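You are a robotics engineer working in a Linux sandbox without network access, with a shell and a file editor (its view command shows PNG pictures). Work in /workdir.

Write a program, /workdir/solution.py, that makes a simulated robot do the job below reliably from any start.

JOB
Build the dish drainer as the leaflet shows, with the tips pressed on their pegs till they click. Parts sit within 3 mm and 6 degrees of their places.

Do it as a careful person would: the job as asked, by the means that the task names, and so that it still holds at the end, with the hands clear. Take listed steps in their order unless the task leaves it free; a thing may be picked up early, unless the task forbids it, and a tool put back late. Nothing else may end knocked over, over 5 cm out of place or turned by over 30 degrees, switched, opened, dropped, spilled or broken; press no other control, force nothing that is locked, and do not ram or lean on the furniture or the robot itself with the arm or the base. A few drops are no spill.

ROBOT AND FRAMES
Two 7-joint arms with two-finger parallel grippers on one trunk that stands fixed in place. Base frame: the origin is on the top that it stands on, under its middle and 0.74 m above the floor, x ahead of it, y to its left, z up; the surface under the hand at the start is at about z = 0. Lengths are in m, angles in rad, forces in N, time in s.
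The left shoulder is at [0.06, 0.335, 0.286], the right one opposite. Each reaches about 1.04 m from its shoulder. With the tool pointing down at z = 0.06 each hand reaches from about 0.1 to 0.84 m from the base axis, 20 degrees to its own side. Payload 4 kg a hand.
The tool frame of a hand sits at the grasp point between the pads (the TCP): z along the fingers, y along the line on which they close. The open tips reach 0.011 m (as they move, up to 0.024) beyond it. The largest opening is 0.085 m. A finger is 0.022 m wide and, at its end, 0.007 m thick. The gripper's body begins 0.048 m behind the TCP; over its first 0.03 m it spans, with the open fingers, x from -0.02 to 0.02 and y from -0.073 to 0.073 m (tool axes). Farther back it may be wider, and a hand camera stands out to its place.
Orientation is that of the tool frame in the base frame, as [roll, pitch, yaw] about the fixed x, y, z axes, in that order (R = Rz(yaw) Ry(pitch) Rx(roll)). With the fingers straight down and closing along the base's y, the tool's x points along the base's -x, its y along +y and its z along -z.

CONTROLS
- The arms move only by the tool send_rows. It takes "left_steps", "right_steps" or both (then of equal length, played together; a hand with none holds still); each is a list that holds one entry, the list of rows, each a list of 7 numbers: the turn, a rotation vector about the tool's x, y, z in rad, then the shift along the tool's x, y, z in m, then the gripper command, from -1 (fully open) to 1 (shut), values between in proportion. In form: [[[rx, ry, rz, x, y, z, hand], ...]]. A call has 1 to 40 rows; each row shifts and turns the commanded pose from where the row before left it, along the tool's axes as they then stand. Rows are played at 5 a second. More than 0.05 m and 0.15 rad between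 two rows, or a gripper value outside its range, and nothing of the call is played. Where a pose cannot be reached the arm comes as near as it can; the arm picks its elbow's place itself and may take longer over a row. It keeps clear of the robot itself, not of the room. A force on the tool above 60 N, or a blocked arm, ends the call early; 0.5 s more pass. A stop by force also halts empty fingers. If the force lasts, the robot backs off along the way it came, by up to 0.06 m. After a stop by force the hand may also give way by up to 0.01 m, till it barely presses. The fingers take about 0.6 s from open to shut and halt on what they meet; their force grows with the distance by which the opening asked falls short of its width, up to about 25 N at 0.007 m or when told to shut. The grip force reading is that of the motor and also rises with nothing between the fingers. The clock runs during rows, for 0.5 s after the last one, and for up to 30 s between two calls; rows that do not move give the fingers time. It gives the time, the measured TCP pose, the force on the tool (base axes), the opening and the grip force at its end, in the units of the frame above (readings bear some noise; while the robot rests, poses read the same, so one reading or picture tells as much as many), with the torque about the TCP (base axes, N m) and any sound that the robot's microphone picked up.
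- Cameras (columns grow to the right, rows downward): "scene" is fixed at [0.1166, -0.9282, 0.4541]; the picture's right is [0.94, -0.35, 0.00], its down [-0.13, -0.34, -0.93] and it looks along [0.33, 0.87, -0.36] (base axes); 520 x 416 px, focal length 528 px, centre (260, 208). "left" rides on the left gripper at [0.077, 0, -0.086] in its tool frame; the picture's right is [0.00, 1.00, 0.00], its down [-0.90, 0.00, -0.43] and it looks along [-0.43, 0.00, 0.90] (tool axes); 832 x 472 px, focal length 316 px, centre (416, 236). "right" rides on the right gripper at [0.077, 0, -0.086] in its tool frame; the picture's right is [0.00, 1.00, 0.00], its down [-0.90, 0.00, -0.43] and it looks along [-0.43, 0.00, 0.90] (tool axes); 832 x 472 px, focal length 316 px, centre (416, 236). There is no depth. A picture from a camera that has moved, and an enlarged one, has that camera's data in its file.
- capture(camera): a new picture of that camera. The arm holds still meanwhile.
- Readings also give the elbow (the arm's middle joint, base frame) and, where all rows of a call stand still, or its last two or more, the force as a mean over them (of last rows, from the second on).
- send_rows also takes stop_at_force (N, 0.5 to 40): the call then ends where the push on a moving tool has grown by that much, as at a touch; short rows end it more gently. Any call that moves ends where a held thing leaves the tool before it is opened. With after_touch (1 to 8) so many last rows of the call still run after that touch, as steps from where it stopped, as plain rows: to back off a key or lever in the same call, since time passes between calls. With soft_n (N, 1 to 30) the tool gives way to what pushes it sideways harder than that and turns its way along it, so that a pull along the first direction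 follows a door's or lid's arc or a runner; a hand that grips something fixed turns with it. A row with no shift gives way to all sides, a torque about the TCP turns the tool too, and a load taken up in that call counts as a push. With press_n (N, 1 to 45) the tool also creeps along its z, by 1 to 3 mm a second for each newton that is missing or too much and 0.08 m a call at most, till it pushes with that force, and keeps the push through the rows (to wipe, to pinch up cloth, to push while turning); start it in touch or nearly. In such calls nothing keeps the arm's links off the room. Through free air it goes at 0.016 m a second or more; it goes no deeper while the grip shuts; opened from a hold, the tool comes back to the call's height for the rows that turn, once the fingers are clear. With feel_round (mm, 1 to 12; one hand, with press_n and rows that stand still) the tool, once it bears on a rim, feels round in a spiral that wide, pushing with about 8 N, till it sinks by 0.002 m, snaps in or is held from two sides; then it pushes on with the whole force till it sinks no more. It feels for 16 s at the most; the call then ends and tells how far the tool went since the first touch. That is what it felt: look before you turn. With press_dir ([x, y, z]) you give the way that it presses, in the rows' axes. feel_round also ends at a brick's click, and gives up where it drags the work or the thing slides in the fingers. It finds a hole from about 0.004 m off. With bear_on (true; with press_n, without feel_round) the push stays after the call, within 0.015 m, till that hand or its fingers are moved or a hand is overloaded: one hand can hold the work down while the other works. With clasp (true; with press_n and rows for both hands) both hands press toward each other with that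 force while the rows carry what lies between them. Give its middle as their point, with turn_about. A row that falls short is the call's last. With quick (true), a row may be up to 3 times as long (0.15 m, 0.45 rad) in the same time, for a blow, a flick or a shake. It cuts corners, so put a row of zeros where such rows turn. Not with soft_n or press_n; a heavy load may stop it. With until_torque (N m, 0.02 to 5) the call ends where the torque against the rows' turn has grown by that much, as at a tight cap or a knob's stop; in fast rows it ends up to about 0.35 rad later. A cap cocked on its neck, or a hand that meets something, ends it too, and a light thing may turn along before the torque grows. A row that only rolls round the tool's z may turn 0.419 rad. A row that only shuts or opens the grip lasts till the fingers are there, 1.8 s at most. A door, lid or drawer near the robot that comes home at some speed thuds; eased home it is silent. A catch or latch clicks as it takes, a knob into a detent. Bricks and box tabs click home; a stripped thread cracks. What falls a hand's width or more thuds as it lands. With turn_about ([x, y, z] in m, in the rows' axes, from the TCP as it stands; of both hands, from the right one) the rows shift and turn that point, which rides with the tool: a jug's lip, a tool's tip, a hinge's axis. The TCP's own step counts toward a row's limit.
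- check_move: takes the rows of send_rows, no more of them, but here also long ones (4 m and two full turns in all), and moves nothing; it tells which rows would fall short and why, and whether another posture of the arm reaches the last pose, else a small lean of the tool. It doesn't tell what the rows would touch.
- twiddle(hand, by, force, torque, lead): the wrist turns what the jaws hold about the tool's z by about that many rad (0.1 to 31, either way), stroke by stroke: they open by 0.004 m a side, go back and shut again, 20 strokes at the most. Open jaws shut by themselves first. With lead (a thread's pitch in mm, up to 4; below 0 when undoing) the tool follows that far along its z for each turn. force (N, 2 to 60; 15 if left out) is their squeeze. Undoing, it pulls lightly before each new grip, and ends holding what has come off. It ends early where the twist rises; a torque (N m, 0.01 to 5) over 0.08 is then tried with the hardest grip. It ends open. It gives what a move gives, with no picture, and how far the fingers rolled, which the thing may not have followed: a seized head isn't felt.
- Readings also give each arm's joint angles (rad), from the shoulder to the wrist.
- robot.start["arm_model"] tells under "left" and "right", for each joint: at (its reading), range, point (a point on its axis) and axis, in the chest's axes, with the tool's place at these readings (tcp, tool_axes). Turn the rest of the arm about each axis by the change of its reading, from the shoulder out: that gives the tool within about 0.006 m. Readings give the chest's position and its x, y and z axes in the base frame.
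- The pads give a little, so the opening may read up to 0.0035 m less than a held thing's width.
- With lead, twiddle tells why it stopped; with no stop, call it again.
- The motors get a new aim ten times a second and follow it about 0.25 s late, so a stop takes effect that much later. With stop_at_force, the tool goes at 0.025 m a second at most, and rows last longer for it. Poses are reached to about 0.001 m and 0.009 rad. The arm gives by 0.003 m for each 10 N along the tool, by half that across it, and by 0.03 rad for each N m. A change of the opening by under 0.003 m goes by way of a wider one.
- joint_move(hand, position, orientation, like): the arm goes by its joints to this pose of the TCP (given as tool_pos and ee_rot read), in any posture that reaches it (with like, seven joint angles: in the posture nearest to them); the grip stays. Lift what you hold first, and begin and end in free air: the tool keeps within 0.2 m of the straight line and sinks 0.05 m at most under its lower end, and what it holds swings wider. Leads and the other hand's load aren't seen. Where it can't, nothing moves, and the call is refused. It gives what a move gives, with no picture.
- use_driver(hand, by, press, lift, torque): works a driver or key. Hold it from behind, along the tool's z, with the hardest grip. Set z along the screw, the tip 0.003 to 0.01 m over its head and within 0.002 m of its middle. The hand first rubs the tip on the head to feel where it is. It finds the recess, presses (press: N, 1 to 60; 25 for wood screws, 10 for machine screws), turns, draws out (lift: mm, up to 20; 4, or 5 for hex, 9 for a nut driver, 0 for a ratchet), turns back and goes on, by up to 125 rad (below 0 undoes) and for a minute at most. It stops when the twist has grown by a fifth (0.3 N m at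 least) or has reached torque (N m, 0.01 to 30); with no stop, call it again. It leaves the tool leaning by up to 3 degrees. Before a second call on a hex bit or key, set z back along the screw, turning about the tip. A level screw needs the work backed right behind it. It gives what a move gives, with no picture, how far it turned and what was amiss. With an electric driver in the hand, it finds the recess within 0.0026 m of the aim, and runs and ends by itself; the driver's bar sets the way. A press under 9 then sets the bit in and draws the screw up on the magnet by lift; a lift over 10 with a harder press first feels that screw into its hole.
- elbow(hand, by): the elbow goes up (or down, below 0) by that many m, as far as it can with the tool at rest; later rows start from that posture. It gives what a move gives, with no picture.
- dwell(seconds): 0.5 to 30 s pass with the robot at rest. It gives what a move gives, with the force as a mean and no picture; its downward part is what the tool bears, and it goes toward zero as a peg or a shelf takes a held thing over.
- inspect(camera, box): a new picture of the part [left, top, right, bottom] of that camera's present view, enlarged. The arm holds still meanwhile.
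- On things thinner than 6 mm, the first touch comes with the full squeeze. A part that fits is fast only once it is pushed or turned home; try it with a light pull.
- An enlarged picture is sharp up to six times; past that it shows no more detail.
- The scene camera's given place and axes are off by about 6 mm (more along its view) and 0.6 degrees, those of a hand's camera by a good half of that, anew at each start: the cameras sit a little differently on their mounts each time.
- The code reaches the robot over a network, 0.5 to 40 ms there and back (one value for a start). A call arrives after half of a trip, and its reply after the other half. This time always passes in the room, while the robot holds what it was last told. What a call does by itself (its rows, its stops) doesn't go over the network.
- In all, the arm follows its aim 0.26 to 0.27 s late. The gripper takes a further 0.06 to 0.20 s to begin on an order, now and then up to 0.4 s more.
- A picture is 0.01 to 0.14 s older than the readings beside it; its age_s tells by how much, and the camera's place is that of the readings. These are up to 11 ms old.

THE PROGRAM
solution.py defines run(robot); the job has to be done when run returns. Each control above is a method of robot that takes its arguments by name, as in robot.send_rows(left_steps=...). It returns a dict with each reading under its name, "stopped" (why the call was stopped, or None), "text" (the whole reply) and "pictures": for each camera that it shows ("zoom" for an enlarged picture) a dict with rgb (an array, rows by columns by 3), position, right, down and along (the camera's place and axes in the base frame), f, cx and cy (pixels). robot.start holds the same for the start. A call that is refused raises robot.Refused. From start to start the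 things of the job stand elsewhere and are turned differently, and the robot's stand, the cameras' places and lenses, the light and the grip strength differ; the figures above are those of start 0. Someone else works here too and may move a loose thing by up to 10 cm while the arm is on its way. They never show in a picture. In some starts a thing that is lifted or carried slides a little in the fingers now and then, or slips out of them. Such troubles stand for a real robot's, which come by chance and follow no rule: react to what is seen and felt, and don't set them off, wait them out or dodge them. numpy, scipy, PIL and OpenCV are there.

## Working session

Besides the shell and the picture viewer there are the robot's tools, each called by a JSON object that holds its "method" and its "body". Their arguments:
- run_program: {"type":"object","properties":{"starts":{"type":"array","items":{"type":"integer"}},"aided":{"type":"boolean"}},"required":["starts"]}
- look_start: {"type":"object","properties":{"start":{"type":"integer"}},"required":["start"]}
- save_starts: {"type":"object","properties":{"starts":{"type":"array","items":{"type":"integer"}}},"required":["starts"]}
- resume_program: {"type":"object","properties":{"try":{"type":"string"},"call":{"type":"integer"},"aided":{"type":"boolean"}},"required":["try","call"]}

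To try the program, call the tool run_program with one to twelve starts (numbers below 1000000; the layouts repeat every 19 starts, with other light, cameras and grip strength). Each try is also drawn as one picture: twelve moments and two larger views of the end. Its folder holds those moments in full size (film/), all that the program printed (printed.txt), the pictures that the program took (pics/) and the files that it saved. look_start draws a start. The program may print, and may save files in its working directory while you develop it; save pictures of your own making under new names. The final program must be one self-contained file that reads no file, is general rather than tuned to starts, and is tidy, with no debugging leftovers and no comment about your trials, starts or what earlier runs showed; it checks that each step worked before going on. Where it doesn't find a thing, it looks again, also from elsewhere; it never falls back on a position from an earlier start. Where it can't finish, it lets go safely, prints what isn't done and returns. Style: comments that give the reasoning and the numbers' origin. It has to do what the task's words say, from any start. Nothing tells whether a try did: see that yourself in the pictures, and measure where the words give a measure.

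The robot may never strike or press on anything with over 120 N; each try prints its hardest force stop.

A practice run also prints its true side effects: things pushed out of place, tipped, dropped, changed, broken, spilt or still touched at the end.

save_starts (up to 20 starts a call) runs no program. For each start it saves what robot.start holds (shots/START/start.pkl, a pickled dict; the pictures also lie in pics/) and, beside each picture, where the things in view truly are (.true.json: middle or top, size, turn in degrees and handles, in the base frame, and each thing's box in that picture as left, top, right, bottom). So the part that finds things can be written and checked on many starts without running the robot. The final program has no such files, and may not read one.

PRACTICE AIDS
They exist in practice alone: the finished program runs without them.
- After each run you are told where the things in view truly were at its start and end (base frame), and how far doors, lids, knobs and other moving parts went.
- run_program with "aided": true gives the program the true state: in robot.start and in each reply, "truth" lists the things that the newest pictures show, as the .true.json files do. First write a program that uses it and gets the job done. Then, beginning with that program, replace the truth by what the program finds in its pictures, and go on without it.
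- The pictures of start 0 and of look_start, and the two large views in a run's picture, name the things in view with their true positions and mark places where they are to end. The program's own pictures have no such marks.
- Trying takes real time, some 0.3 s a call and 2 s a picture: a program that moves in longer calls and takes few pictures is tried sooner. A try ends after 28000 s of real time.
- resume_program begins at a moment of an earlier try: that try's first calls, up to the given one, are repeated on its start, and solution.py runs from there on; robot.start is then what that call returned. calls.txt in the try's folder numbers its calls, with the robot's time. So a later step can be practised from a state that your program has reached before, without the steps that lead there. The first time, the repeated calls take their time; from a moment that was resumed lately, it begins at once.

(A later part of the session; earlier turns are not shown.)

```bash
cd /workdir/dev; ls -la . src tmp; wc -l src/*; cat build.sh; cat hooks.py; cat pl.sh ck.sh; nproc; free -g
```

```text
.:
total 76
drwxr-xr-x 3 agent agent 4096 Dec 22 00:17 .
drwxr-xr-x 9 agent agent 4096 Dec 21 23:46 ..
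-rw-r--r-- 1 agent agent 2552 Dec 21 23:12 base0.py
-rwxr-xr-x 1 agent agent  353 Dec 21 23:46 build.sh
-rwxr-xr-x 1 agent agent  214 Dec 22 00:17 ck.sh
-rw-r--r-- 1 agent agent 5788 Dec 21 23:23 eng.py
-rw-r--r-- 1 agent agent 1835 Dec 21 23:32 geo_hoop.py
-rw-r--r-- 1 agent agent 4306 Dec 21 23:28 geo_parts.py
-rw-r--r-- 1 agent agent 2520 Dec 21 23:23 geo_tray.py
-rw-r--r-- 1 agent agent  846 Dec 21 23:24 geo_tray2.py
-rw-r--r-- 1 agent agent 3229 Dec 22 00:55 hooks.py
-rw-r--r-- 1 agent agent  705 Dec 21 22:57 mont.py
-rwxr-xr-x 1 agent agent   74 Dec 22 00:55 pl.sh
drwxr-xr-x 2 agent agent 4096 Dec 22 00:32 src
-rw-r--r-- 1 agent agent 1006 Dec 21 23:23 tray0.pkl
-rw-r--r-- 1 agent agent 1040 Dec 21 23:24 tray1.pkl
-rw-r--r-- 1 agent agent 3158 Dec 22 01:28 ut.py

src:
total 88
drwxr-xr-x 2 agent agent  4096 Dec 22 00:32 .
drwxr-xr-x 3 agent agent  4096 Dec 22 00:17 ..
-rw-r--r-- 1 agent agent 11243 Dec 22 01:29 a_shapes.py
-rw-r--r-- 1 agent agent 13829 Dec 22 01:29 b_vision.py
-rw-r--r-- 1 agent agent 11608 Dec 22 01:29 c_find.py
-rw-r--r-- 1 agent agent  9673 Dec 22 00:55 d_motion.py
-rw-r--r-- 1 agent agent  6581 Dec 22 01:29 e_plan.py
-rw-r--r-- 1 agent agent 19552 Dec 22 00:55 f_job.py
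  276 src/a_shapes.py
  274 src/b_vision.py
  203 src/c_find.py
  202 src/d_motion.py
  136 src/e_plan.py
  431 src/f_job.py
 1522 total
#!/bin/bash
cd /workdir/dev
if [ "$1" = final ]; then python - <<'P'
import glob
parts=[''.join(l for l in open(f) if not l.rstrip().endswith('# LOG')).strip('\n') for f in sorted(glob.glob('src/*.py'))]
open('../solution.py','w').write('\n\n\n'.join(parts)+'\n')
P
else cat src/*.py hooks.py $1 > ../solution.py; fi
python -m py_compile ../solution.py


# ---- practice only ----
import pickle, time
_t0 = time.time()
_look = Arm.look
_count = [0]
_tag = ['']
def _saving_look(self, points=None):
    v = _look(self, points)
    _count[0] += 1
    v.number = _count[0]
    pickle.dump(dict(side=self.side, jpg=cv2.imencode('.jpg', v.rgb.astype(np.uint8), [cv2.IMWRITE_JPEG_QUALITY, 98, cv2.IMWRITE_JPEG_SAMPLING_FACTOR, cv2.IMWRITE_JPEG_SAMPLING_FACTOR_444])[1], stated=v.stated, f=v.stated_focal, centre=v.centre, tool=v.tool, opening=self.opening, offset=self.lens.offset, scale=self.lens.scale, tag=_tag[0]), open(f'v{_count[0]:03d}.pkl', 'wb'))
    return v
Arm.look = _saving_look
np.set_printoptions(suppress=True, precision=4, linewidth=200)
_print = print
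def note(*a):
    with open('log.txt','a') as f: _print(*[np.round(x,2) if isinstance(x,(np.ndarray,float,np.floating)) else x for x in a], file=f)
def print(*a):
    note('PRINT', *a); _print(*[str(x)[:90] for x in a])
def pp(pose):
    return np.r_[pose[:3,3]*1000, Rotation.from_matrix(pose[:3,:3]).as_euler('xyz')/DEG]
def from_truth(truth):
    names={'drainer rail':'rail','tall plate hoop':'tall hoop','low plate hoop':'low hoop','glass peg':'peg','peg tip':'tip','cutlery cup':'cup','cup divider':'divider'}
    out=[]
    for t in truth:
        k=names.get(t['name'])
        if k: out.append(Thing(k,shift(t['centre'][0],t['centre'][1],t['foot_top_z'][0])@turn(z=(t['yaw']+(90 if k=='cup' else 0))*DEG)))
    return out

_fit = fit
_fits = []
def fit(thing, views, others, spread, reach=4 * MM, frame=None):
    r = _fit(thing, views, others, spread, reach, frame)
    with open('fits.pkl', 'ab') as f:
        pickle.dump(dict(kind=thing.kind, start=thing.pose, views=[v.number for v in views], others=[(o.kind, o.pose) for o in others if o is not thing], spread=spread, reach=reach, frame=frame, result=r), f)
    return r

import base64, zlib, io
class Counting:
    def __init__(self, robot, n=0): self._r = robot; self.calls = n; self.start = robot.start; self.Refused = robot.Refused
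    def __getattr__(self, name):
        f = getattr(self._r, name)
        def g(*a, **k):
            self.calls += 1
            return f(*a, **k)
        return g
class _P(pickle.Pickler):
    def persistent_id(self, o):
        if isinstance(o, Counting): return ('robot',)
        if isinstance(o, list):
            for k, v in SHAPES.items():
                if o is v: return ('shape', k)
        if isinstance(o, type) and globals().get(o.__name__) is o and o.__name__ in ('Job','Arm','Lens','Thing','Seat','Solid','Grip','View'): return ('class', o.__name__)
        if isinstance(o, np.ndarray) and o.ndim == 3 and o.size > 100000: return ('image', o.shape)
def checkpoint(robot, obj, name=''):
    b = io.BytesIO(); _P(b).dump(obj)
    open(f'ck{robot.calls:04d}.bin', 'wb').write(zlib.compress(b.getvalue()))
    note('CHECKPOINT', robot.calls, name, 'real', int(time.time() - _t0))
def restore(robot, text):
    class U(pickle.Unpickler):
        def persistent_load(self, p):
            return robot if p[0] == 'robot' else SHAPES[p[1]] if p[0] == 'shape' else globals()[p[1]] if p[0] == 'class' else np.zeros(p[1], np.uint8)
    return U(io.BytesIO(zlib.decompress(base64.b64decode(text)))).load()
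#!/bin/bash
cat /workdir/runs/$1*/log.txt | tr -s ' ' | cut -c1-${2:-200}
#!/bin/bash
# ck.sh RUN CALL : appends the checkpoint to solution.py
f=$(ls /workdir/runs/$1*/ck$(printf %04d $2).bin)
echo "CK_CALL=$2" >> /workdir/solution.py
echo "CK='$(base64 -w0 $f)'" >> /workdir/solution.py
2
               total        used        free      shared  buff/cache   available
Mem:               3           0           3           0           0           3
Swap:              0           0           0ls: cannot access 'tmp': No such file or directory
```

```bash
cd /workdir/dev; cat src/a_shapes.py
```

```text
"""Builds the dish drainer in the order of its leaflet: rails, hoops, pegs, tips, cup, dividers.

Every thing has a model made of convex solids. Its pose is found by laying the model's outline
on the edges in the hand cameras' pictures. The fits leave under 1 mm of play while a camera sits
some millimetres off its stated place, so each camera is first calibrated on the tray. Each part
is then looked at before it is gripped, measured in the fingers just above its seat, lowered with
a force stop, and looked at again once it is let go.
"""
import functools
import itertools

import cv2
import numpy as np
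from scipy.ndimage import gaussian_filter1d, maximum_filter
from scipy.spatial import ConvexHull
from scipy.spatial.transform import Rotation

MM = 0.001
DEG = np.pi / 180
UP = np.array([0.0, 0.0, 1.0])


class Trouble(Exception):
    """A step did not work; the text says what was seen or felt."""


# ---------------------------------------------------------------------------------------------
# Poses: 4 x 4 matrices, in metres
# ---------------------------------------------------------------------------------------------

def shift(x=0.0, y=0.0, z=0.0):
    pose = np.eye(4)
    pose[:3, 3] = x, y, z
    return pose


def turn(x=0.0, y=0.0, z=0.0):
    """The pose that turns by this rotation vector."""
    pose = np.eye(4)
    pose[:3, :3] = Rotation.from_rotvec([x, y, z]).as_matrix()
    return pose


def inverse(pose):
    result = np.eye(4)
    result[:3, :3] = pose[:3, :3].T
    result[:3, 3] = -pose[:3, :3].T @ pose[:3, 3]
    return result


def apply(pose, points):
    return np.asarray(points) @ pose[:3, :3].T + pose[:3, 3]


def step_of(pose):
    """Shift and rotation vector of a pose, as six numbers."""
    return np.r_[pose[:3, 3], Rotation.from_matrix(pose[:3, :3]).as_rotvec()]


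def pose_of(step):
    return shift(*step[:3]) @ turn(*step[3:6])


def heading(pose):
    return np.arctan2(pose[1, 0], pose[0, 0])


def lean(pose):
    """Angle between the pose's z and the vertical."""
    return np.arccos(np.clip(pose[2, 2], -1, 1))


def distance(a, b):
    return np.linalg.norm(a[:3, 3] - b[:3, 3])


def wrap(angle):
    return (angle + np.pi) % (2 * np.pi) - np.pi


HAND_DOWN = turn(y=np.pi)


# ---------------------------------------------------------------------------------------------
# Shapes. All sizes are in mm, measured in enlarged pictures from calibrated hand cameras.
# ---------------------------------------------------------------------------------------------

class Solid:
    """A convex piece of a thing. `look` names its colour; None is for a piece that is only in
    the way. A "hole" is a flat dark spot on a face that looks along the thing's z."""

    def __init__(self, points_mm, look=None):
        self.points = np.asarray(points_mm, float) * MM
        self.look = look
        self.stuff = look and look.split()[0]
        self.centre = (self.points.min(0) + self.points.max(0)) / 2
        self.radius = np.linalg.norm(self.points - self.centre, axis=1).max()

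    def planes(self):
        return np.unique(ConvexHull(self.points).equations.round(7), axis=0)

    def surface(self):
        """Points all over the faces: 3 mm apart, and further on large pieces."""
        spacing = max(3 * MM, self.radius / 30)
        points = []
        for a, b, c in self.points[ConvexHull(self.points).simplices]:
            count = int(max(np.linalg.norm(side) for side in (b - a, c - a, c - b)) / spacing) + 1
            u, v = np.mgrid[:count + 1, :count + 1].reshape(2, -1, 1) / count
            points.append((a + u * (b - a) + v * (c - a))[(u + v).ravel() <= 1])
        points = np.vstack(points)
        return points[np.unique((points / spacing).round(), axis=0, return_index=True)[1]]


def lathe(profile, x=0.0, y=0.0, sides=32):
    """Corners of a round piece; `profile` lists (radius, z)."""
    angles = np.arange(sides) * 2 * np.pi / sides
    return np.array([[x + r * np.cos(a), y + r * np.sin(a), z] for r, z in profile for a in angles])


def block(half_x, half_y, heights, x=0.0, y=0.0, rounding=0.0):
    """Corners of a box whose upright edges may be rounded."""
    rim = []
    for quarter, (sx, sy) in enumerate([(1, 1), (-1, 1), (-1, -1), (1, -1)]):
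        for a in np.linspace(0, np.pi / 2, 5 if rounding else 1) + quarter * np.pi / 2:
            rim.append([x + sx * (half_x - rounding) + rounding * np.cos(a),
                        y + sy * (half_y - rounding) + rounding * np.sin(a)])
    return np.array([[px, py, z] for z in heights for px, py in rim])


def rod(start, end, radius, sides=16):
    """Corners of a cylinder between two points (x, z) of the plane y = 0."""
    (x0, z0), (x1, z1) = start, end
    across = np.array([z0 - z1, 0, x1 - x0]) / np.hypot(x1 - x0, z1 - z0)
    angles = np.arange(sides) * 2 * np.pi / sides
    ring = radius * (np.outer(np.cos(angles), [0, 1, 0]) + np.outer(np.sin(angles), across))
    return np.vstack([ring + [x0, 0, z0], ring + [x1, 0, z1]])


# The tray's x runs from its hoop end to its cup end, as in the leaflet's view from above.
FLOOR = 8.5
RAIL_X, RAIL_Y, PIN_SPAN = -58, 50, 95
HOOP_PITCH = 36
HOOP_HEIGHT = {"low hoop": 70, "tall hoop": 105}
SOCKET_X, SOCKET_Y = 76, 62
CUP_X = 135
SLOT_Y = 21.3


def tray_shape():
    solids = [Solid(block(175, 100, (FLOOR - 0.5, FLOOR), rounding=14))]
    for s, t in itertools.product((-1, 1), repeat=2):
        pin = lathe([(4, FLOOR), (4, 26), (2, 29)], RAIL_X + s * PIN_SPAN, t * RAIL_Y, 20)
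        solids.append(Solid(pin, "white"))
        solids.append(Solid(block(1.45, 11.9, (FLOOR, 20), CUP_X + s * 27.5, t * 40), "white"))
    for s in (-1, 1):
        solids.append(Solid(block(11.9, 1.45, (FLOOR, 20), CUP_X, s * 67.5), "white"))
        solids.append(Solid(block(161, 1.5, (0, 15.2), y=s * 98.4)))
        solids.append(Solid(block(1.5, 86, (0, 15.2), x=s * 173.4)))
    for s in (-1, 0, 1):
        solids.append(Solid(lathe([(13.1, FLOOR), (13.1, 29.7)], SOCKET_X, s * SOCKET_Y), "white"))
    return solids


def rail_shape():
    holes = [(3.85, k * HOOP_PITCH) for k in range(-2, 3)] + [(4.65, s * PIN_SPAN) for s in (-1, 1)]
    return ([Solid(block(107, 10.9, (0, 22)), "wood")]
            + [Solid(lathe([(r, 22)], x, sides=24), "hole") for r, x in holes])


def hoop_shape(height, look):
    """6 mm wire with round-ended legs 100 mm apart, bends of 14 mm radius and a sleeve on top."""
    solids = [Solid(rod((-33, height), (33, height), 6.1, 24), look)]
    for s in (-1, 1):
        bend = [(s * (36 + 14 * np.cos(a)), height - 14 + 14 * np.sin(a))
                for a in np.linspace(0, np.pi / 2, 4)]
        solids.append(Solid(lathe([(1.2, 0.2), (2.4, 1.2), (3, 3), (3, 40)], s * 50, sides=16),
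                            "steel end"))
        line = [(s * 50, 39)] + bend[:-1] + [(s * 32, height)]
        solids += [Solid(rod(a, b, 3), "steel") for a, b in zip(line, line[1:])]
    return solids


def cup_shape():
    """A floor and four walls, 3 mm thick."""
    corners = np.vstack([block(65, 25, (0, 79.5), rounding=6), block(62, 22, (0, 79.5))])
    walls = [corners[s * corners[:, axis] >= inner] for axis, inner in enumerate((62, 22))
             for s in (-1, 1)]
    return ([Solid(wall, "cup") for wall in walls + [block(65, 25, (0, 3), rounding=6)]]
            + [Solid(block(62, 22, (79.5,), rounding=3), "hole")])


def leaflet_shape():
    """The card leans back along x and makes a wedge with its prop. Its white edge can be faint,
    so the dark picture of the drainer from above helps to know it."""
    slope = np.array([185, 0, 263]) / np.hypot(185, 263)
    card = [[x, y, z] for x, z in ((0, 2), (185, 265), (188, 263), (3, 0)) for y in (-212, 212)]
    picture = [up * slope + [0, y, 2] for up in (11, 75) for y in (-42, -162)]
    return [Solid(card, "cup"), Solid(picture, "hole"), Solid(card + [[193, -212, 0], [193, 212, 0]])]


SHAPES = {
    "tray": tray_shape(),
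    # The rounded rim is no help in measuring the tray, but it is in finding it.
    "tray and rim": tray_shape() + [Solid(block(175, 100, (0, FLOOR), rounding=14), "dark")],
    "rail": rail_shape(),
    "low hoop": hoop_shape(HOOP_HEIGHT["low hoop"], "sleeve"),
    "tall hoop": hoop_shape(HOOP_HEIGHT["tall hoop"], "teal"),
    "peg": [Solid(lathe([(8, 0), (8, 36), (6, 40)]), "wood"),
            Solid(lathe([(6, 30), (6, 97), (4.2, 100)]), "wood")],
    "tip": [Solid(lathe([(10.45, 0), (10.45, 15.3), (8, 20)], sides=40), "teal")],
    "cup": cup_shape(),
    "divider": [Solid(block(21, 46, (-1.8, 1.8), y=46, rounding=4)[:, [0, 2, 1]], "teal")],
    "hoop holder": [Solid(block(68, 105, (0, 8)), "brown"), Solid(block(60, 92, (8, 30)))],
    "peg holder": [Solid(block(28, 110, (0, 8)), "brown"), Solid(block(14, 102, (8, 30)))],
    "leaflet": leaflet_shape(),
}
HOLDER_FLOOR = 8
ROUND_KINDS = ("peg", "tip")


def finger_reach(opening):
    """How far the fingertips stand out past the TCP: they swing on links of 57 mm."""
    return (np.sqrt(57 ** 2 - (opening / MM / 2 - 5) ** 2) - 35.3) * MM


@functools.lru_cache(maxsize=None)
def finger_shape(opening_mm):
    """The two fingers with their links, and the palm, in the tool frame."""
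    inner, end = opening_mm / 2, finger_reach(opening_mm * MM) / MM
    elbow = -66 - 0.28 * opening_mm
    outlines = [(11, [(inner, end), (inner + 7, end), (inner + 13, end - 7),
                      (inner + 13, end - 38), (inner, end - 38)]),
                (19.5, [(inner, end - 40), (inner + 13, end - 38), (20, -82), (6, -82)]),
                (14, [(inner + 10, end - 40), (inner + 30, end - 44), (68, elbow + 4),
                      (60, elbow - 6), (inner + 10, end - 54)])]
    solids = [Solid([[x, s * y, z] for x in (-half, half) for y, z in outline])
              for half, outline in outlines for s in (-1, 1)]
    palm = [[x, s * y, z] for s in (-1, 1) for w, y, z in ((16, 22, -50), (20, 42, -85))
            for x in (-w, w)]
    return solids + [Solid(palm)]


# The rest of the hand: its body, the camera, the box opposite, the wrist's housing and the wrist.
HAND_SHAPE = [Solid(lathe([(40, -85), (40, -150)], sides=12)),
              Solid(block(22, 17, (-84, -118), x=78)),
              Solid(block(13, 17, (-82, -120), x=-43)),
              Solid(block(25, 46, (-142, -167), x=56)),
              Solid(lathe([(42, -150), (48, -340)], sides=12))]

# The feet of the two arms and the camera post between them, in the base frame.
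ROBOT_SHAPE = [Solid(lathe([(50, 0), (50, 340)], x, y, 12))
               for x, y in ((60, 335), (0, 0), (60, -335))]


class Thing:
    """Something on the table, with its pose as last seen."""

    def __init__(self, kind, pose, shape=None):
        self.kind = kind
        self.pose = pose
        self.shape = shape or SHAPES[kind]

    def corners(self):
        return apply(self.pose, np.vstack([solid.points for solid in self.shape]))

    def surface(self):
        return apply(self.pose, np.vstack([solid.surface for solid in self.shape
                                           if solid.look != "hole"]))

    def middle(self):
        corners = self.corners()
        return (corners.min(0) + corners.max(0)) / 2
```

```bash
cd /workdir/dev; cat src/b_vision.py src/c_find.py
```

```text
# ---------------------------------------------------------------------------------------------
# Seeing
# ---------------------------------------------------------------------------------------------

# For each look, the mixes of red, green and blue that drop where one leaves such a thing. A drop
# in such a mix keeps its place under any colour cast. Between the fingers teal goes nearly black.
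# Steel mirrors what is round it, so either way counts; a leg's end is only clear over its hole.
BRIGHT, DARK, WARM = np.array([(0.5, 0.4, 0.1), (-0.5, -0.5, 0.0), (1.0, 0.2, -0.8)])
EDGE_MIXES = {"white": [BRIGHT], "hole": [DARK], "dark": [DARK], "wood": [(0.8, 0.2, -1.0)],
              "teal": [(-1.0, 0.7, 0.3), 0.3 * DARK], "cup": [WARM], "brown": [(0.3, -0.4, -0.6)],
              "sleeve": [BRIGHT, (1.5, 0, -1.5)], "steel": [BRIGHT, DARK], "steel end": [BRIGHT]}
WEAK_EDGE = 3.0  # grey levels a pixel; the cameras' grain stays below this after smoothing


class Lens:
    """How a hand camera differs from its stated place and focal length."""

    def __init__(self):
        self.offset = np.eye(4)
        self.scale = 1.0


class View:
    """A picture from a hand camera, with the pose that the hand had."""

    def __init__(self, picture, lens, tool, opening):
        self.rgb = picture["rgb"].astype(np.float32)
        self.size = np.array(self.rgb.shape[1::-1])
        self.stated = stated_camera(picture)
        self.stated_focal = picture["f"]
        self.centre = np.array([picture["cx"], picture["cy"]]) - 0.5
        self.lens = lens
        self.tool = tool
        self.fingers = Thing("fingers", tool, finger_shape(round(opening / MM)))

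    @property
    def camera(self):
        return self.stated @ self.lens.offset

    @property
    def focal(self):
        return self.stated_focal * self.lens.scale

    def project(self, points):
        """Pixels of points in the base frame. What is behind the camera lands far outside."""
        local = apply(inverse(self.camera), points)
        return local[..., :2] / np.maximum(local[..., 2:], 5 * MM) * self.focal + self.centre

    def shows(self, pixels, border=3):
        return ((pixels >= border) & (pixels <= self.size - 1 - border)).all(-1)

    def pixel_size(self, point):
        """The width in m that one pixel covers at this point."""
        return max(apply(inverse(self.camera), point)[2], 0.03) / self.focal

    def colours(self, pixels):
        pixels = pixels.astype(np.float32)
        return cv2.remap(self.rgb, pixels[..., 0], pixels[..., 1], cv2.INTER_LINEAR,
                         borderMode=cv2.BORDER_REPLICATE)


def stated_camera(picture):
    left, _, right = np.linalg.svd(np.array([picture[k] for k in ("right", "down", "along")]).T)
    pose = shift(*picture["position"])
    pose[:3, :3] = left @ right
    return pose


class Shadow:
    """The convex patch that one solid covers in a view."""

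    def __init__(self, view, solid, pose):
        self.solid, self.pose = solid, pose
        points = apply(pose, solid.points)
        pixels = view.project(points)
        order = cv2.convexHull(pixels.astype(np.float32), returnPoints=False).ravel()
        self.points, self.pixels = points[order], pixels[order]
        sides = np.roll(self.pixels, -1, 0) - self.pixels
        self.lengths = np.maximum(np.hypot(*sides.T), 1e-6)
        self.normals = np.c_[sides[:, 1], -sides[:, 0]] / self.lengths[:, None]
        self.low, self.high = self.pixels.min(0), self.pixels.max(0)

    def rim(self, spacing):
        """Points round the patch's rim, `spacing` pixels apart, and their outward normals."""
        ends = np.r_[0, np.cumsum(self.lengths)]
        along = np.arange(spacing / 2, ends[-1], spacing)
        side = np.searchsorted(ends, along, "right") - 1
        part = ((along - ends[side]) / self.lengths[side])[:, None]
        points = self.points[side] * (1 - part) + np.roll(self.points, -1, 0)[side] * part
        return points, self.normals[side]

    def covers(self, pixels, margin):
        offsets = (self.pixels * self.normals).sum(1)
        return (pixels @ self.normals.T - offsets).max(1) < margin

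    def in_front_of(self, eye, points):
        """Whether the rays from the eye enter this solid before they reach their points."""
        to_solid = inverse(self.pose)
        eye, points = apply(to_solid, eye), apply(to_solid, points)
        planes = self.solid.planes
        height = planes[:, :3] @ eye + planes[:, 3]
        facing = height > 0
        lengths = np.linalg.norm(points - eye, axis=1)
        rays = (points - eye) / lengths[:, None]
        entry = (height[facing] / np.maximum(-rays @ planes[facing, :3].T, 1e-9)).max(1, initial=0)
        # A ray that only grazes the solid passes it at its far end at the latest.
        return np.minimum(entry, (rays @ (self.solid.points - eye).T).max(1)) < lengths - 0.7 * MM


def shadows(view, things):
    return [Shadow(view, solid, thing.pose) for thing in things for solid in thing.shape]


def cover_of(view, thing, others):
    """The shadows of the fingers and of other things that come near this thing in a view."""
    pixels = view.project(thing.corners())
    margin = 0.015 / view.pixel_size(thing.middle())
    low, high = pixels.min(0) - margin, pixels.max(0) + margin
    near = []
    for other in others + [view.fingers]:
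        pixels = view.project(other.corners())
        if other is not thing and (pixels.max(0) > low).all() and (pixels.min(0) < high).all():
            near += [s for s in shadows(view, [other]) if (s.high > low).all() and (s.low < high).all()]
    return near


def outline(view, thing, cover, spacing):
    """The edges of a thing that should show in a view, by look: {look: (points, normals)}.
    `cover` holds the shadows of what else is there."""
    eye = view.camera[:3, 3]
    own = shadows(view, [thing])
    blockers = [s for s in own + cover if s.solid.look != "hole"]
    found = {}
    for shadow in own:
        look = shadow.solid.look
        if look is None or (shadow.high < 0).any() or (shadow.low > view.size).any():
            continue
        if look == "hole" and (eye - shadow.points[0]) @ thing.pose[:3, 2] < 0.02:
            continue
        points, normals = shadow.rim(spacing)
        pixels = view.project(points)
        seen = view.shows(pixels)
        for other in blockers:
            if other is shadow or (other.low > shadow.high + 3).any() \
                    or (other.high < shadow.low - 3).any():
                continue
            if other.solid.stuff == shadow.solid.stuff:  # no edge shows within one colour
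                seen &= ~other.covers(pixels + 1.5 * normals, 0.5)
            elif not (look == "hole" and other in own):
                near = seen & other.covers(pixels, 2.5)
                if near.any():
                    seen[near] = ~other.in_front_of(eye, points[near])
        if seen.any():
            found.setdefault(look, []).append((points[seen], normals[seen]))
    return {look: tuple(np.vstack(part) for part in zip(*pieces)) for look, pieces in found.items()}


def find_edges(view, look, pixels, normals, reach):
    """Offset along each normal of the best edge within `reach` pixels, and its strength."""
    steps = np.arange(-reach - 2, reach + 2.01, 0.5)
    lines = pixels[:, None] + normals[:, None] * steps[:, None]
    sideways = normals[:, None, ::-1] * [-1, 1]
    profile = sum(view.colours(lines + k * sideways) for k in (-1, 0, 1)) / 3
    slope = 2 * gaussian_filter1d(profile, 1.4, axis=1, order=1)
    slope = (-slope @ np.transpose(EDGE_MIXES[look])).max(2)
    peaks = np.zeros_like(slope)
    inner = slope[:, 1:-1]
    peaks[:, 1:-1] = np.where((inner >= slope[:, :-2]) & (inner > slope[:, 2:]), inner, 0)
    # The root keeps a strong edge further off from outvoting a fair one close by.
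    best = (np.sqrt(np.maximum(peaks, 0)) * np.exp(-0.5 * (steps / reach) ** 2)).argmax(1)
    best, rows = best.clip(1, len(steps) - 2), np.arange(len(pixels))
    before, at, after = slope[rows, best - 1], slope[rows, best], slope[rows, best + 1]
    between = ((before - after) / np.minimum(before - 2 * at + after, -1e-6)).clip(-1, 1)
    return steps[best] + 0.25 * between, peaks[rows, best]


def measure(view, thing, cover, reach):
    """Compares a thing's outline with the picture. Gives the outline's points; for each, how far
    (m, across the view) it should move, and along which direction in space; and whether an edge
    was found there at all."""
    size = view.pixel_size(thing.middle())
    camera = view.camera
    parts = [(np.zeros((0, 3)), np.zeros(0), np.zeros((0, 3)), np.zeros(0, bool))]
    spacing = np.clip(1.2 * MM / size, 2, 6)
    for look, (points, normals) in outline(view, thing, cover, spacing).items():
        pixels = view.project(points)
        offset, strength = find_edges(view, look, pixels, normals, max(2.0, reach / size))
        depth = apply(inverse(camera), points)[:, 2]
        slant = ((pixels - view.centre) * normals).sum(1) / view.focal
        parts.append((points, offset * depth / view.focal,
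                      np.c_[normals, -slant] @ camera[:3, :3].T, strength > WEAK_EDGE))
    return [np.concatenate(column) for column in zip(*parts)]


def robust_step(slopes, wanted, noise, reach, drift, spread):
    """Least squares in which edges count little that stray by a good part of `reach`. `drift` is
    how far the unknowns are from what was believed before, `spread` how far they may well be."""
    step = np.zeros(len(spread))
    for _ in range(8):
        misfit = wanted - slopes @ step
        scale = np.maximum(noise, 1.5 * np.median(np.abs(misfit)))
        tolerance = np.maximum(scale, 0.4 * reach)
        # Neighbouring edge points share their errors; some eight of them count as one.
        weight = 1 / (1 + (misfit / tolerance) ** 2) ** 2 / scale ** 2 / 8
        normal = slopes.T @ (slopes * weight[:, None]) + np.diag(spread ** -2.0)
        step = np.linalg.solve(normal, slopes.T @ (weight * wanted) - drift / spread ** 2)
    return step


def motion_slopes(frame, points, directions):
    """How a small shift and turn in `frame` moves the points along their directions."""
    local, along = apply(inverse(frame), points), directions @ frame[:3, :3]
    return np.c_[along, np.cross(local, along)]


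def spread_of(x=0.0, y=0.0, z=0.0, roll=0.0, pitch=0.0, yaw=0.0):
    """Expected doubt about a pose, given in mm and degrees; what is left out is taken as known."""
    return np.maximum(np.r_[np.array([x, y, z]) * MM, np.array([roll, pitch, yaw]) * DEG], 1e-7)


def fit(thing, views, others, spread, reach=4 * MM, frame=None):
    """Moves a copy of the thing till its outline lies on the edges in the views. `spread` is in
    the axes of `frame` (the thing's own if left out). Gives the pose, the share of the outline
    that has an edge on it, and the outline's visible length in m."""
    frame = thing.pose if frame is None else frame
    in_frame = inverse(frame) @ thing.pose
    trial = Thing(thing.kind, thing.pose, thing.shape)
    covers = [cover_of(view, thing, others) for view in views]
    sizes = [view.pixel_size(thing.middle()) for view in views]
    moved = np.eye(4)
    for share in (1, 1, 0.6, 0.35, 0.2, 0.1, 0.1):
        results = [measure(view, trial, cover, reach * share) for view, cover in zip(views, covers)]
        pixel = np.concatenate([np.full(len(r[0]), size) for r, size in zip(results, sizes)])
        points, wanted, directions, found = [np.concatenate(c) for c in zip(*results)]
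        if found.sum() < 8:
            return thing.pose, 0.0, 0.0
        slopes = motion_slopes(frame @ moved, points, directions)
        noise = np.maximum(0.6 * pixel[found], 0.12 * MM)
        step = robust_step(slopes[found], wanted[found], noise, reach * share, step_of(moved),
                           spread)
        moved = moved @ pose_of(step)
        trial.pose = frame @ moved @ in_frame
    on_edge = found & (np.abs(wanted - slopes @ step) < np.maximum(pixel, 0.4 * MM))
    length = np.clip(1.2 * MM, 2 * pixel, 6 * pixel)
    return trial.pose, (on_edge @ length) / length.sum(), length.sum()


def calibrate(lens, tray, views, others):
    """Finds the camera's true mount and focal length, and the tray's pose, as those with which
    the tray fits all views at once. Gives the share of the outline that then lies on edges."""
    # The mount is off by about 4 mm (more along the view) and 0.4 degrees, the lens by 0.5 %.
    spread = np.r_[spread_of(20, 20, 0.5, yaw=5), spread_of(5, 5, 8, 0.6, 0.6, 0.6), 0.008]
    first = tray.pose
    for reach in np.array([8, 8, 5, 3, 2, 1, 0.7, 0.7]) * MM:
        rows = []
        for view in views:
            cover = cover_of(view, tray, others)
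            points, wanted, directions, found = measure(view, tray, cover, reach)
            camera = view.camera
            across = (apply(inverse(camera), points) * (directions @ camera[:3, :3]))[:, :2].sum(1)
            slopes = np.c_[motion_slopes(tray.pose, points, directions),
                           -motion_slopes(camera, points, directions), across]
            rows.append((slopes, wanted, found, np.full(len(found), view.pixel_size(tray.middle()))))
        slopes, wanted, found, pixel = [np.concatenate(column) for column in zip(*rows)]
        if found.sum() < 100:
            return 0.0
        drift = np.r_[step_of(inverse(first) @ tray.pose), step_of(lens.offset), lens.scale - 1]
        step = robust_step(slopes[found], wanted[found], 0.5 * pixel[found], reach, drift, spread)
        tray.pose = tray.pose @ pose_of(step[:6])
        lens.offset = lens.offset @ pose_of(step[6:12])
        lens.scale *= 1 + step[12]
    return np.mean(found & (np.abs(wanted - slopes @ step) < np.maximum(pixel, 0.4 * MM)))


# ---------------------------------------------------------------------------------------------
# Finding things
# ---------------------------------------------------------------------------------------------

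BEARINGS, SLANTS, SLANT_STEP = 16, 6, 12 * DEG  # the directions from which outlines are kept
OUTLINE_POINTS = 40
EDGE_WAYS = 16
# Ratios of colours don't change with light and shade. For each look, the mix of the logarithms of
# red, green and blue that drops by about 1 where one leaves it. Bare wire is too faint to search.
LOG_MIXES = {"teal": [(-1.4, 1.4, 0)], "wood": [(0.2, 2.0, -2.0)], "brown": [(2.4, -2.4, 0)],
             "cup": [(6, 0, -6)], "white": [(0.6, 0.6, 0.3)], "hole": [(-0.4, -0.4, -0.2)],
             "sleeve": [(0.6, 0.6, 0.3), (4, 0, -4)], "dark": [(-0.6, -0.6, -0.6)]}
LOOKS = list(LOG_MIXES)
UNSEEN = 255
CARRIERS = ("tray", "hoop holder", "peg holder")
SURE, LIKELY = 0.65, 0.42  # clarities: chance finds stay under the one, true ones over the other
SLIM_KINDS = ("low hoop", "tall hoop", "divider")


@functools.lru_cache(maxsize=None)
def resting_poses(kind):
    """The ways in which a thing can rest on a level face, the upright one first, each with the
    middle of what shows of it over the origin."""
    over = {"rail": [(90, 0)], "tip": [(90, 0), (180, 0)], "cup": [(90, 0), (180, 0), (0, 90)]}
    poses = [turn(x * DEG, y * DEG) for x, y in [(0, 0)] + over.get(kind, [(90, 0)])]
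    visible = [solid for solid in SHAPES[kind] if solid.look]
    return [shift(*-Thing(kind, pose, visible).middle()[:2], -Thing(kind, pose).corners()[:, 2].min())
            @ pose for pose in poses]


@functools.lru_cache(maxsize=None)
def outlines_of(kind, rest):
    """A resting thing's outline from every direction: its points, their outward normals and
    their looks, each indexed by direction and point."""
    thing = Thing(kind, resting_poses(kind)[rest], [solid for solid in SHAPES[kind] if solid.look])
    middle = thing.middle()
    focal = 60 / np.linalg.norm(thing.corners() - middle, axis=1).max()
    table = []
    for slant, bearing in itertools.product(range(SLANTS), range(BEARINGS)):
        eye = (shift(*middle) @ turn(z=2 * np.pi * bearing / BEARINGS) @ turn(y=slant * SLANT_STEP)
               @ shift(z=0.6) @ HAND_DOWN)
        picture = dict(zip(("right", "down", "along", "position"), eye[:3].T),
                       rgb=np.zeros((200, 200, 3)), f=0.6 * focal, cx=100, cy=100)
        found = outline(View(picture, Lens(), eye, 0), thing, [], 2)
        rows = np.vstack([np.c_[points, normals @ eye[:3, :2].T, [LOOKS.index(look)] * len(points)]
                          for look, (points, normals) in found.items() if look in LOOKS])
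        table.append(rows[np.linspace(0, len(rows) - 1, OUTLINE_POINTS).astype(int)])
    table = np.array(table, np.float32)
    return table[..., :3], table[..., 3:6], table[..., 6].astype(int)


def edge_maps(view, looks, slack, cover):
    """For each look and each way that an edge can face: how clear (0 to 100) such an edge is
    within `slack` pixels, at half the picture's size. What `cover` hides is UNSEEN."""
    width, height = view.size // 2
    maps = np.zeros((len(LOOKS), EDGE_WAYS, height, width), np.uint8)
    patch = np.ones((2 * slack + 1, 2 * slack + 1), np.uint8)
    logarithms = np.log(cv2.GaussianBlur(view.rgb, (0, 0), 0.9) + 15)
    for look, mix in [(look, mix) for look in looks for mix in LOG_MIXES[LOOKS[look]]]:
        level = logarithms @ np.float32(mix)
        slope, way = cv2.cartToPolar(*[cv2.Sobel(level, -1, *axis, scale=-1 / 8)
                                       for axis in ((1, 0), (0, 1))])
        clear = (100 * np.clip((slope - 0.05) / 0.12, 0, 1)).astype(np.uint8)
        way = (way * (EDGE_WAYS / (2 * np.pi))).astype(np.uint8) % EDGE_WAYS
        for k in range(EDGE_WAYS):
            facing = (way == k) | (way == (k - 1) % EDGE_WAYS)
            near = cv2.dilate(clear * facing, patch)[:2 * height:2, :2 * width:2]
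            maps[look, k] = np.maximum(maps[look, k], near)
    hidden = np.zeros((height, width), np.uint8)
    for shadow in shadows(view, cover + [view.fingers]):
        cv2.fillConvexPoly(hidden, (shadow.pixels / 2).clip(-2e4, 2e4).astype(np.int32), 1)
    hidden = cv2.dilate(hidden, np.ones((3, 3), np.uint8))
    hidden[[0, -1]] = hidden[:, [0, -1]] = 1
    maps[looks] |= hidden * np.uint8(UNSEEN)
    return maps


def likely_poses(kind, rest, views, cover, area, floor=0.0):
    """Tries a resting thing at all places and turns in an area (two corners) of a level face.
    Yields the poses at which its outline finds the most edges, the best first."""
    points, normals, looks = outlines_of(kind, rest)
    radius = np.hypot(points[..., 0], points[..., 1]).max()
    step = 4 * MM + radius / 30
    count = 1 if kind in ROUND_KINDS and radius < 0.012 else int(np.ceil(2 * radius / step))
    halves = 2 if rest or kind in ("leaflet", "tray and rim") else 1  # the others are symmetric
    yaws = np.arange(count * halves) * np.pi / count
    grid = np.mgrid[area[0][0]:area[1][0]:step, area[0][1]:area[1][1]:step]
    places = np.c_[grid.reshape(2, -1).T, np.full(grid[0].size, floor)]
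    middles = places + points[..., 2].mean() * UP
    clear, seen = np.zeros((2, len(yaws), len(places)), np.float32)
    for view in views:
        inside = np.flatnonzero(view.shows(view.project(middles), -40))
        if not len(inside):
            continue
        camera = view.camera
        slack = round(0.8 * step / view.pixel_size(middles[inside].mean(0)))
        maps = edge_maps(view, np.unique(looks), max(slack, 2), cover)
        rays = camera[:3, 3] - middles[inside]
        slants = np.arctan2(np.hypot(rays[:, 0], rays[:, 1]), rays[:, 2]) / SLANT_STEP
        slants = slants.round().clip(0, SLANTS - 1).astype(int)
        origins = apply(inverse(camera), places[inside]).astype(np.float32)
        for k, yaw in enumerate(yaws):
            bearings = (np.arctan2(rays[:, 1], rays[:, 0]) - yaw) * BEARINGS / (2 * np.pi)
            which = slants * BEARINGS + bearings.round().astype(int) % BEARINGS
            to_camera = (turn(z=-yaw) @ camera)[:3, :3].astype(np.float32)
            facing = normals @ to_camera
            ways = np.arctan2(facing[..., 1], facing[..., 0]) * EDGE_WAYS / (2 * np.pi)
            x, y, z = [(points @ to_camera[:, axis])[which] + origins[:, axis, None]
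                       for axis in range(3)]
            scale = np.float32(view.focal / 2) / np.maximum(z, 0.01)
            column, row = [(along * scale + np.float32(centre / 2 + 0.5)).clip(0, size - 1).astype(np.int32)
                           for along, centre, size in zip((x, y), view.centre, view.size // 2)]
            layer = (looks * EDGE_WAYS + ways.round().astype(int) % EDGE_WAYS).astype(np.int32)
            values = maps.ravel()[(layer[which] * maps.shape[2] + row) * maps.shape[3] + column]
            unseen = (values == UNSEEN).sum(1)
            clear[k, inside] += values.sum(1) - UNSEEN * unseen
            seen[k, inside] += OUTLINE_POINTS - unseen
    # Half an outline's worth of doubt keeps a pose that is nearly all hidden from winning.
    scores = (clear / 100 / (seen + OUTLINE_POINTS / 2)).reshape(len(yaws), *grid[0].shape)
    peaks = np.flatnonzero(scores == maximum_filter(scores, (3, 5, 5), mode="wrap"))
    for peak in peaks[np.argsort(-scores.ravel()[peaks])]:
        k, place = divmod(peak, len(places))
        yield shift(*places[place]) @ turn(z=yaws[k]) @ resting_poses(kind)[rest]


def clarity(thing, views, others):
    """How well the colours drop across the thing's outline: 1 at best, 0 by chance. What is
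    hidden of the outline counts a little against it."""
    drops, whole = [np.zeros(10)], 0
    for view in views:
        gap = max(1.7, 0.7 * MM / view.pixel_size(thing.middle()))
        whole += sum(len(points) for look, (points, _) in outline(view, thing, [], gap).items()
                     if look in LOG_MIXES)
        for look, (points, normals) in outline(view, thing, cover_of(view, thing, others), gap).items():
            if look in LOG_MIXES:
                sides = view.project(points)[:, None] + normals[:, None] * [[-gap], [gap]]
                inside, outside = np.log(view.colours(sides) + 15).swapaxes(0, 1)
                drop = ((inside - outside) @ np.transpose(LOG_MIXES[look])).max(1)
                drops.append(np.clip(drop / 0.4, -1, 1))
    drops = np.concatenate(drops)
    return drops.sum() / max(len(drops), 0.6 * whole)


def open_views(thing, views):
    """The three nearest views in which the fingers don't hide the thing's middle."""
    middle = thing.middle()[None]
    free = [view for view in views if view.shows(view.project(middle), 10)[0] and not any(
        shadow.covers(view.project(middle), 0)[0] for shadow in shadows(view, [view.fingers]))]
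    return sorted(free, key=lambda view: np.linalg.norm(view.camera[:3, 3] - middle))[:3]


def refit(thing, views, others, doubt_mm):
    """Fits a thing that rests as it is believed to, and gives its clarity then. Parts in a
    holder may lean a little."""
    views = open_views(thing, views) or views
    sway = 3 if thing.kind in SLIM_KINDS and lean(thing.pose) < 0.2 else 0
    spin = 0 if thing.kind in ROUND_KINDS and abs(thing.pose[2, 2]) > 0.9 else doubt_mm
    foot = shift(*thing.middle()[:2], thing.corners()[:, 2].min()) @ turn(z=heading(thing.pose))
    thing.pose = fit(thing, views, others, spread_of(doubt_mm, doubt_mm, 0.3, sway, 0, spin),
                     doubt_mm * MM, foot)[0]
    return clarity(thing, views, others)


def overlaps(thing, others):
    """Whether a tenth of the thing's core would be inside other things."""
    points = apply(thing.pose, np.vstack([0.6 * solid.surface + 0.4 * solid.centre
                                          for solid in thing.shape if solid.look != "hole"]))
    inside = np.zeros(len(points), bool)
    for other in others:
        local = apply(inverse(other.pose), points)
        for solid in other.shape:
            if solid.look != "hole" and (np.abs(local - solid.centre) < solid.radius).all(1).any():
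                inside |= (local @ solid.planes[:, :3].T + solid.planes[:, 3]).max(1) < 0
    return inside.mean() > 0.1


def candidates(kind, count, views, others, area, floor=0.0, rest=0):
    """What may be things of a kind, besides the others that are known: (clarity, thing) for some
    more than `count`. A raised floor is that of a holder or of the tray, which then hide nothing."""
    beside = [other for other in others if not (floor and other.kind in CARRIERS)]
    found = []
    for pose in itertools.islice(likely_poses(kind, rest, views, beside, area, floor), 2 * count + 3):
        thing = Thing(kind, pose)
        if not overlaps(thing, [other for value, other in found if value > SURE]):
            value = refit(thing, views, others, 7)
            if not overlaps(thing, beside):
                found.append((value, thing))
    return found


def clearest(found, count, least):
    """Up to `count` of the candidates, with at least that clarity and each in its own place."""
    chosen = []
    for value, thing in sorted(found, key=lambda entry: -entry[0]):
        if len(chosen) < count and value > least and not overlaps(thing, chosen) and all(
                np.linalg.norm(thing.middle() - other.middle()) > 0.012 for other in chosen):
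            chosen.append(thing)
            thing.value = value  # LOG
    return chosen


def area_round(points, margin):
    return points[:, :2].min(0) - margin, points[:, :2].max(0) + margin
```

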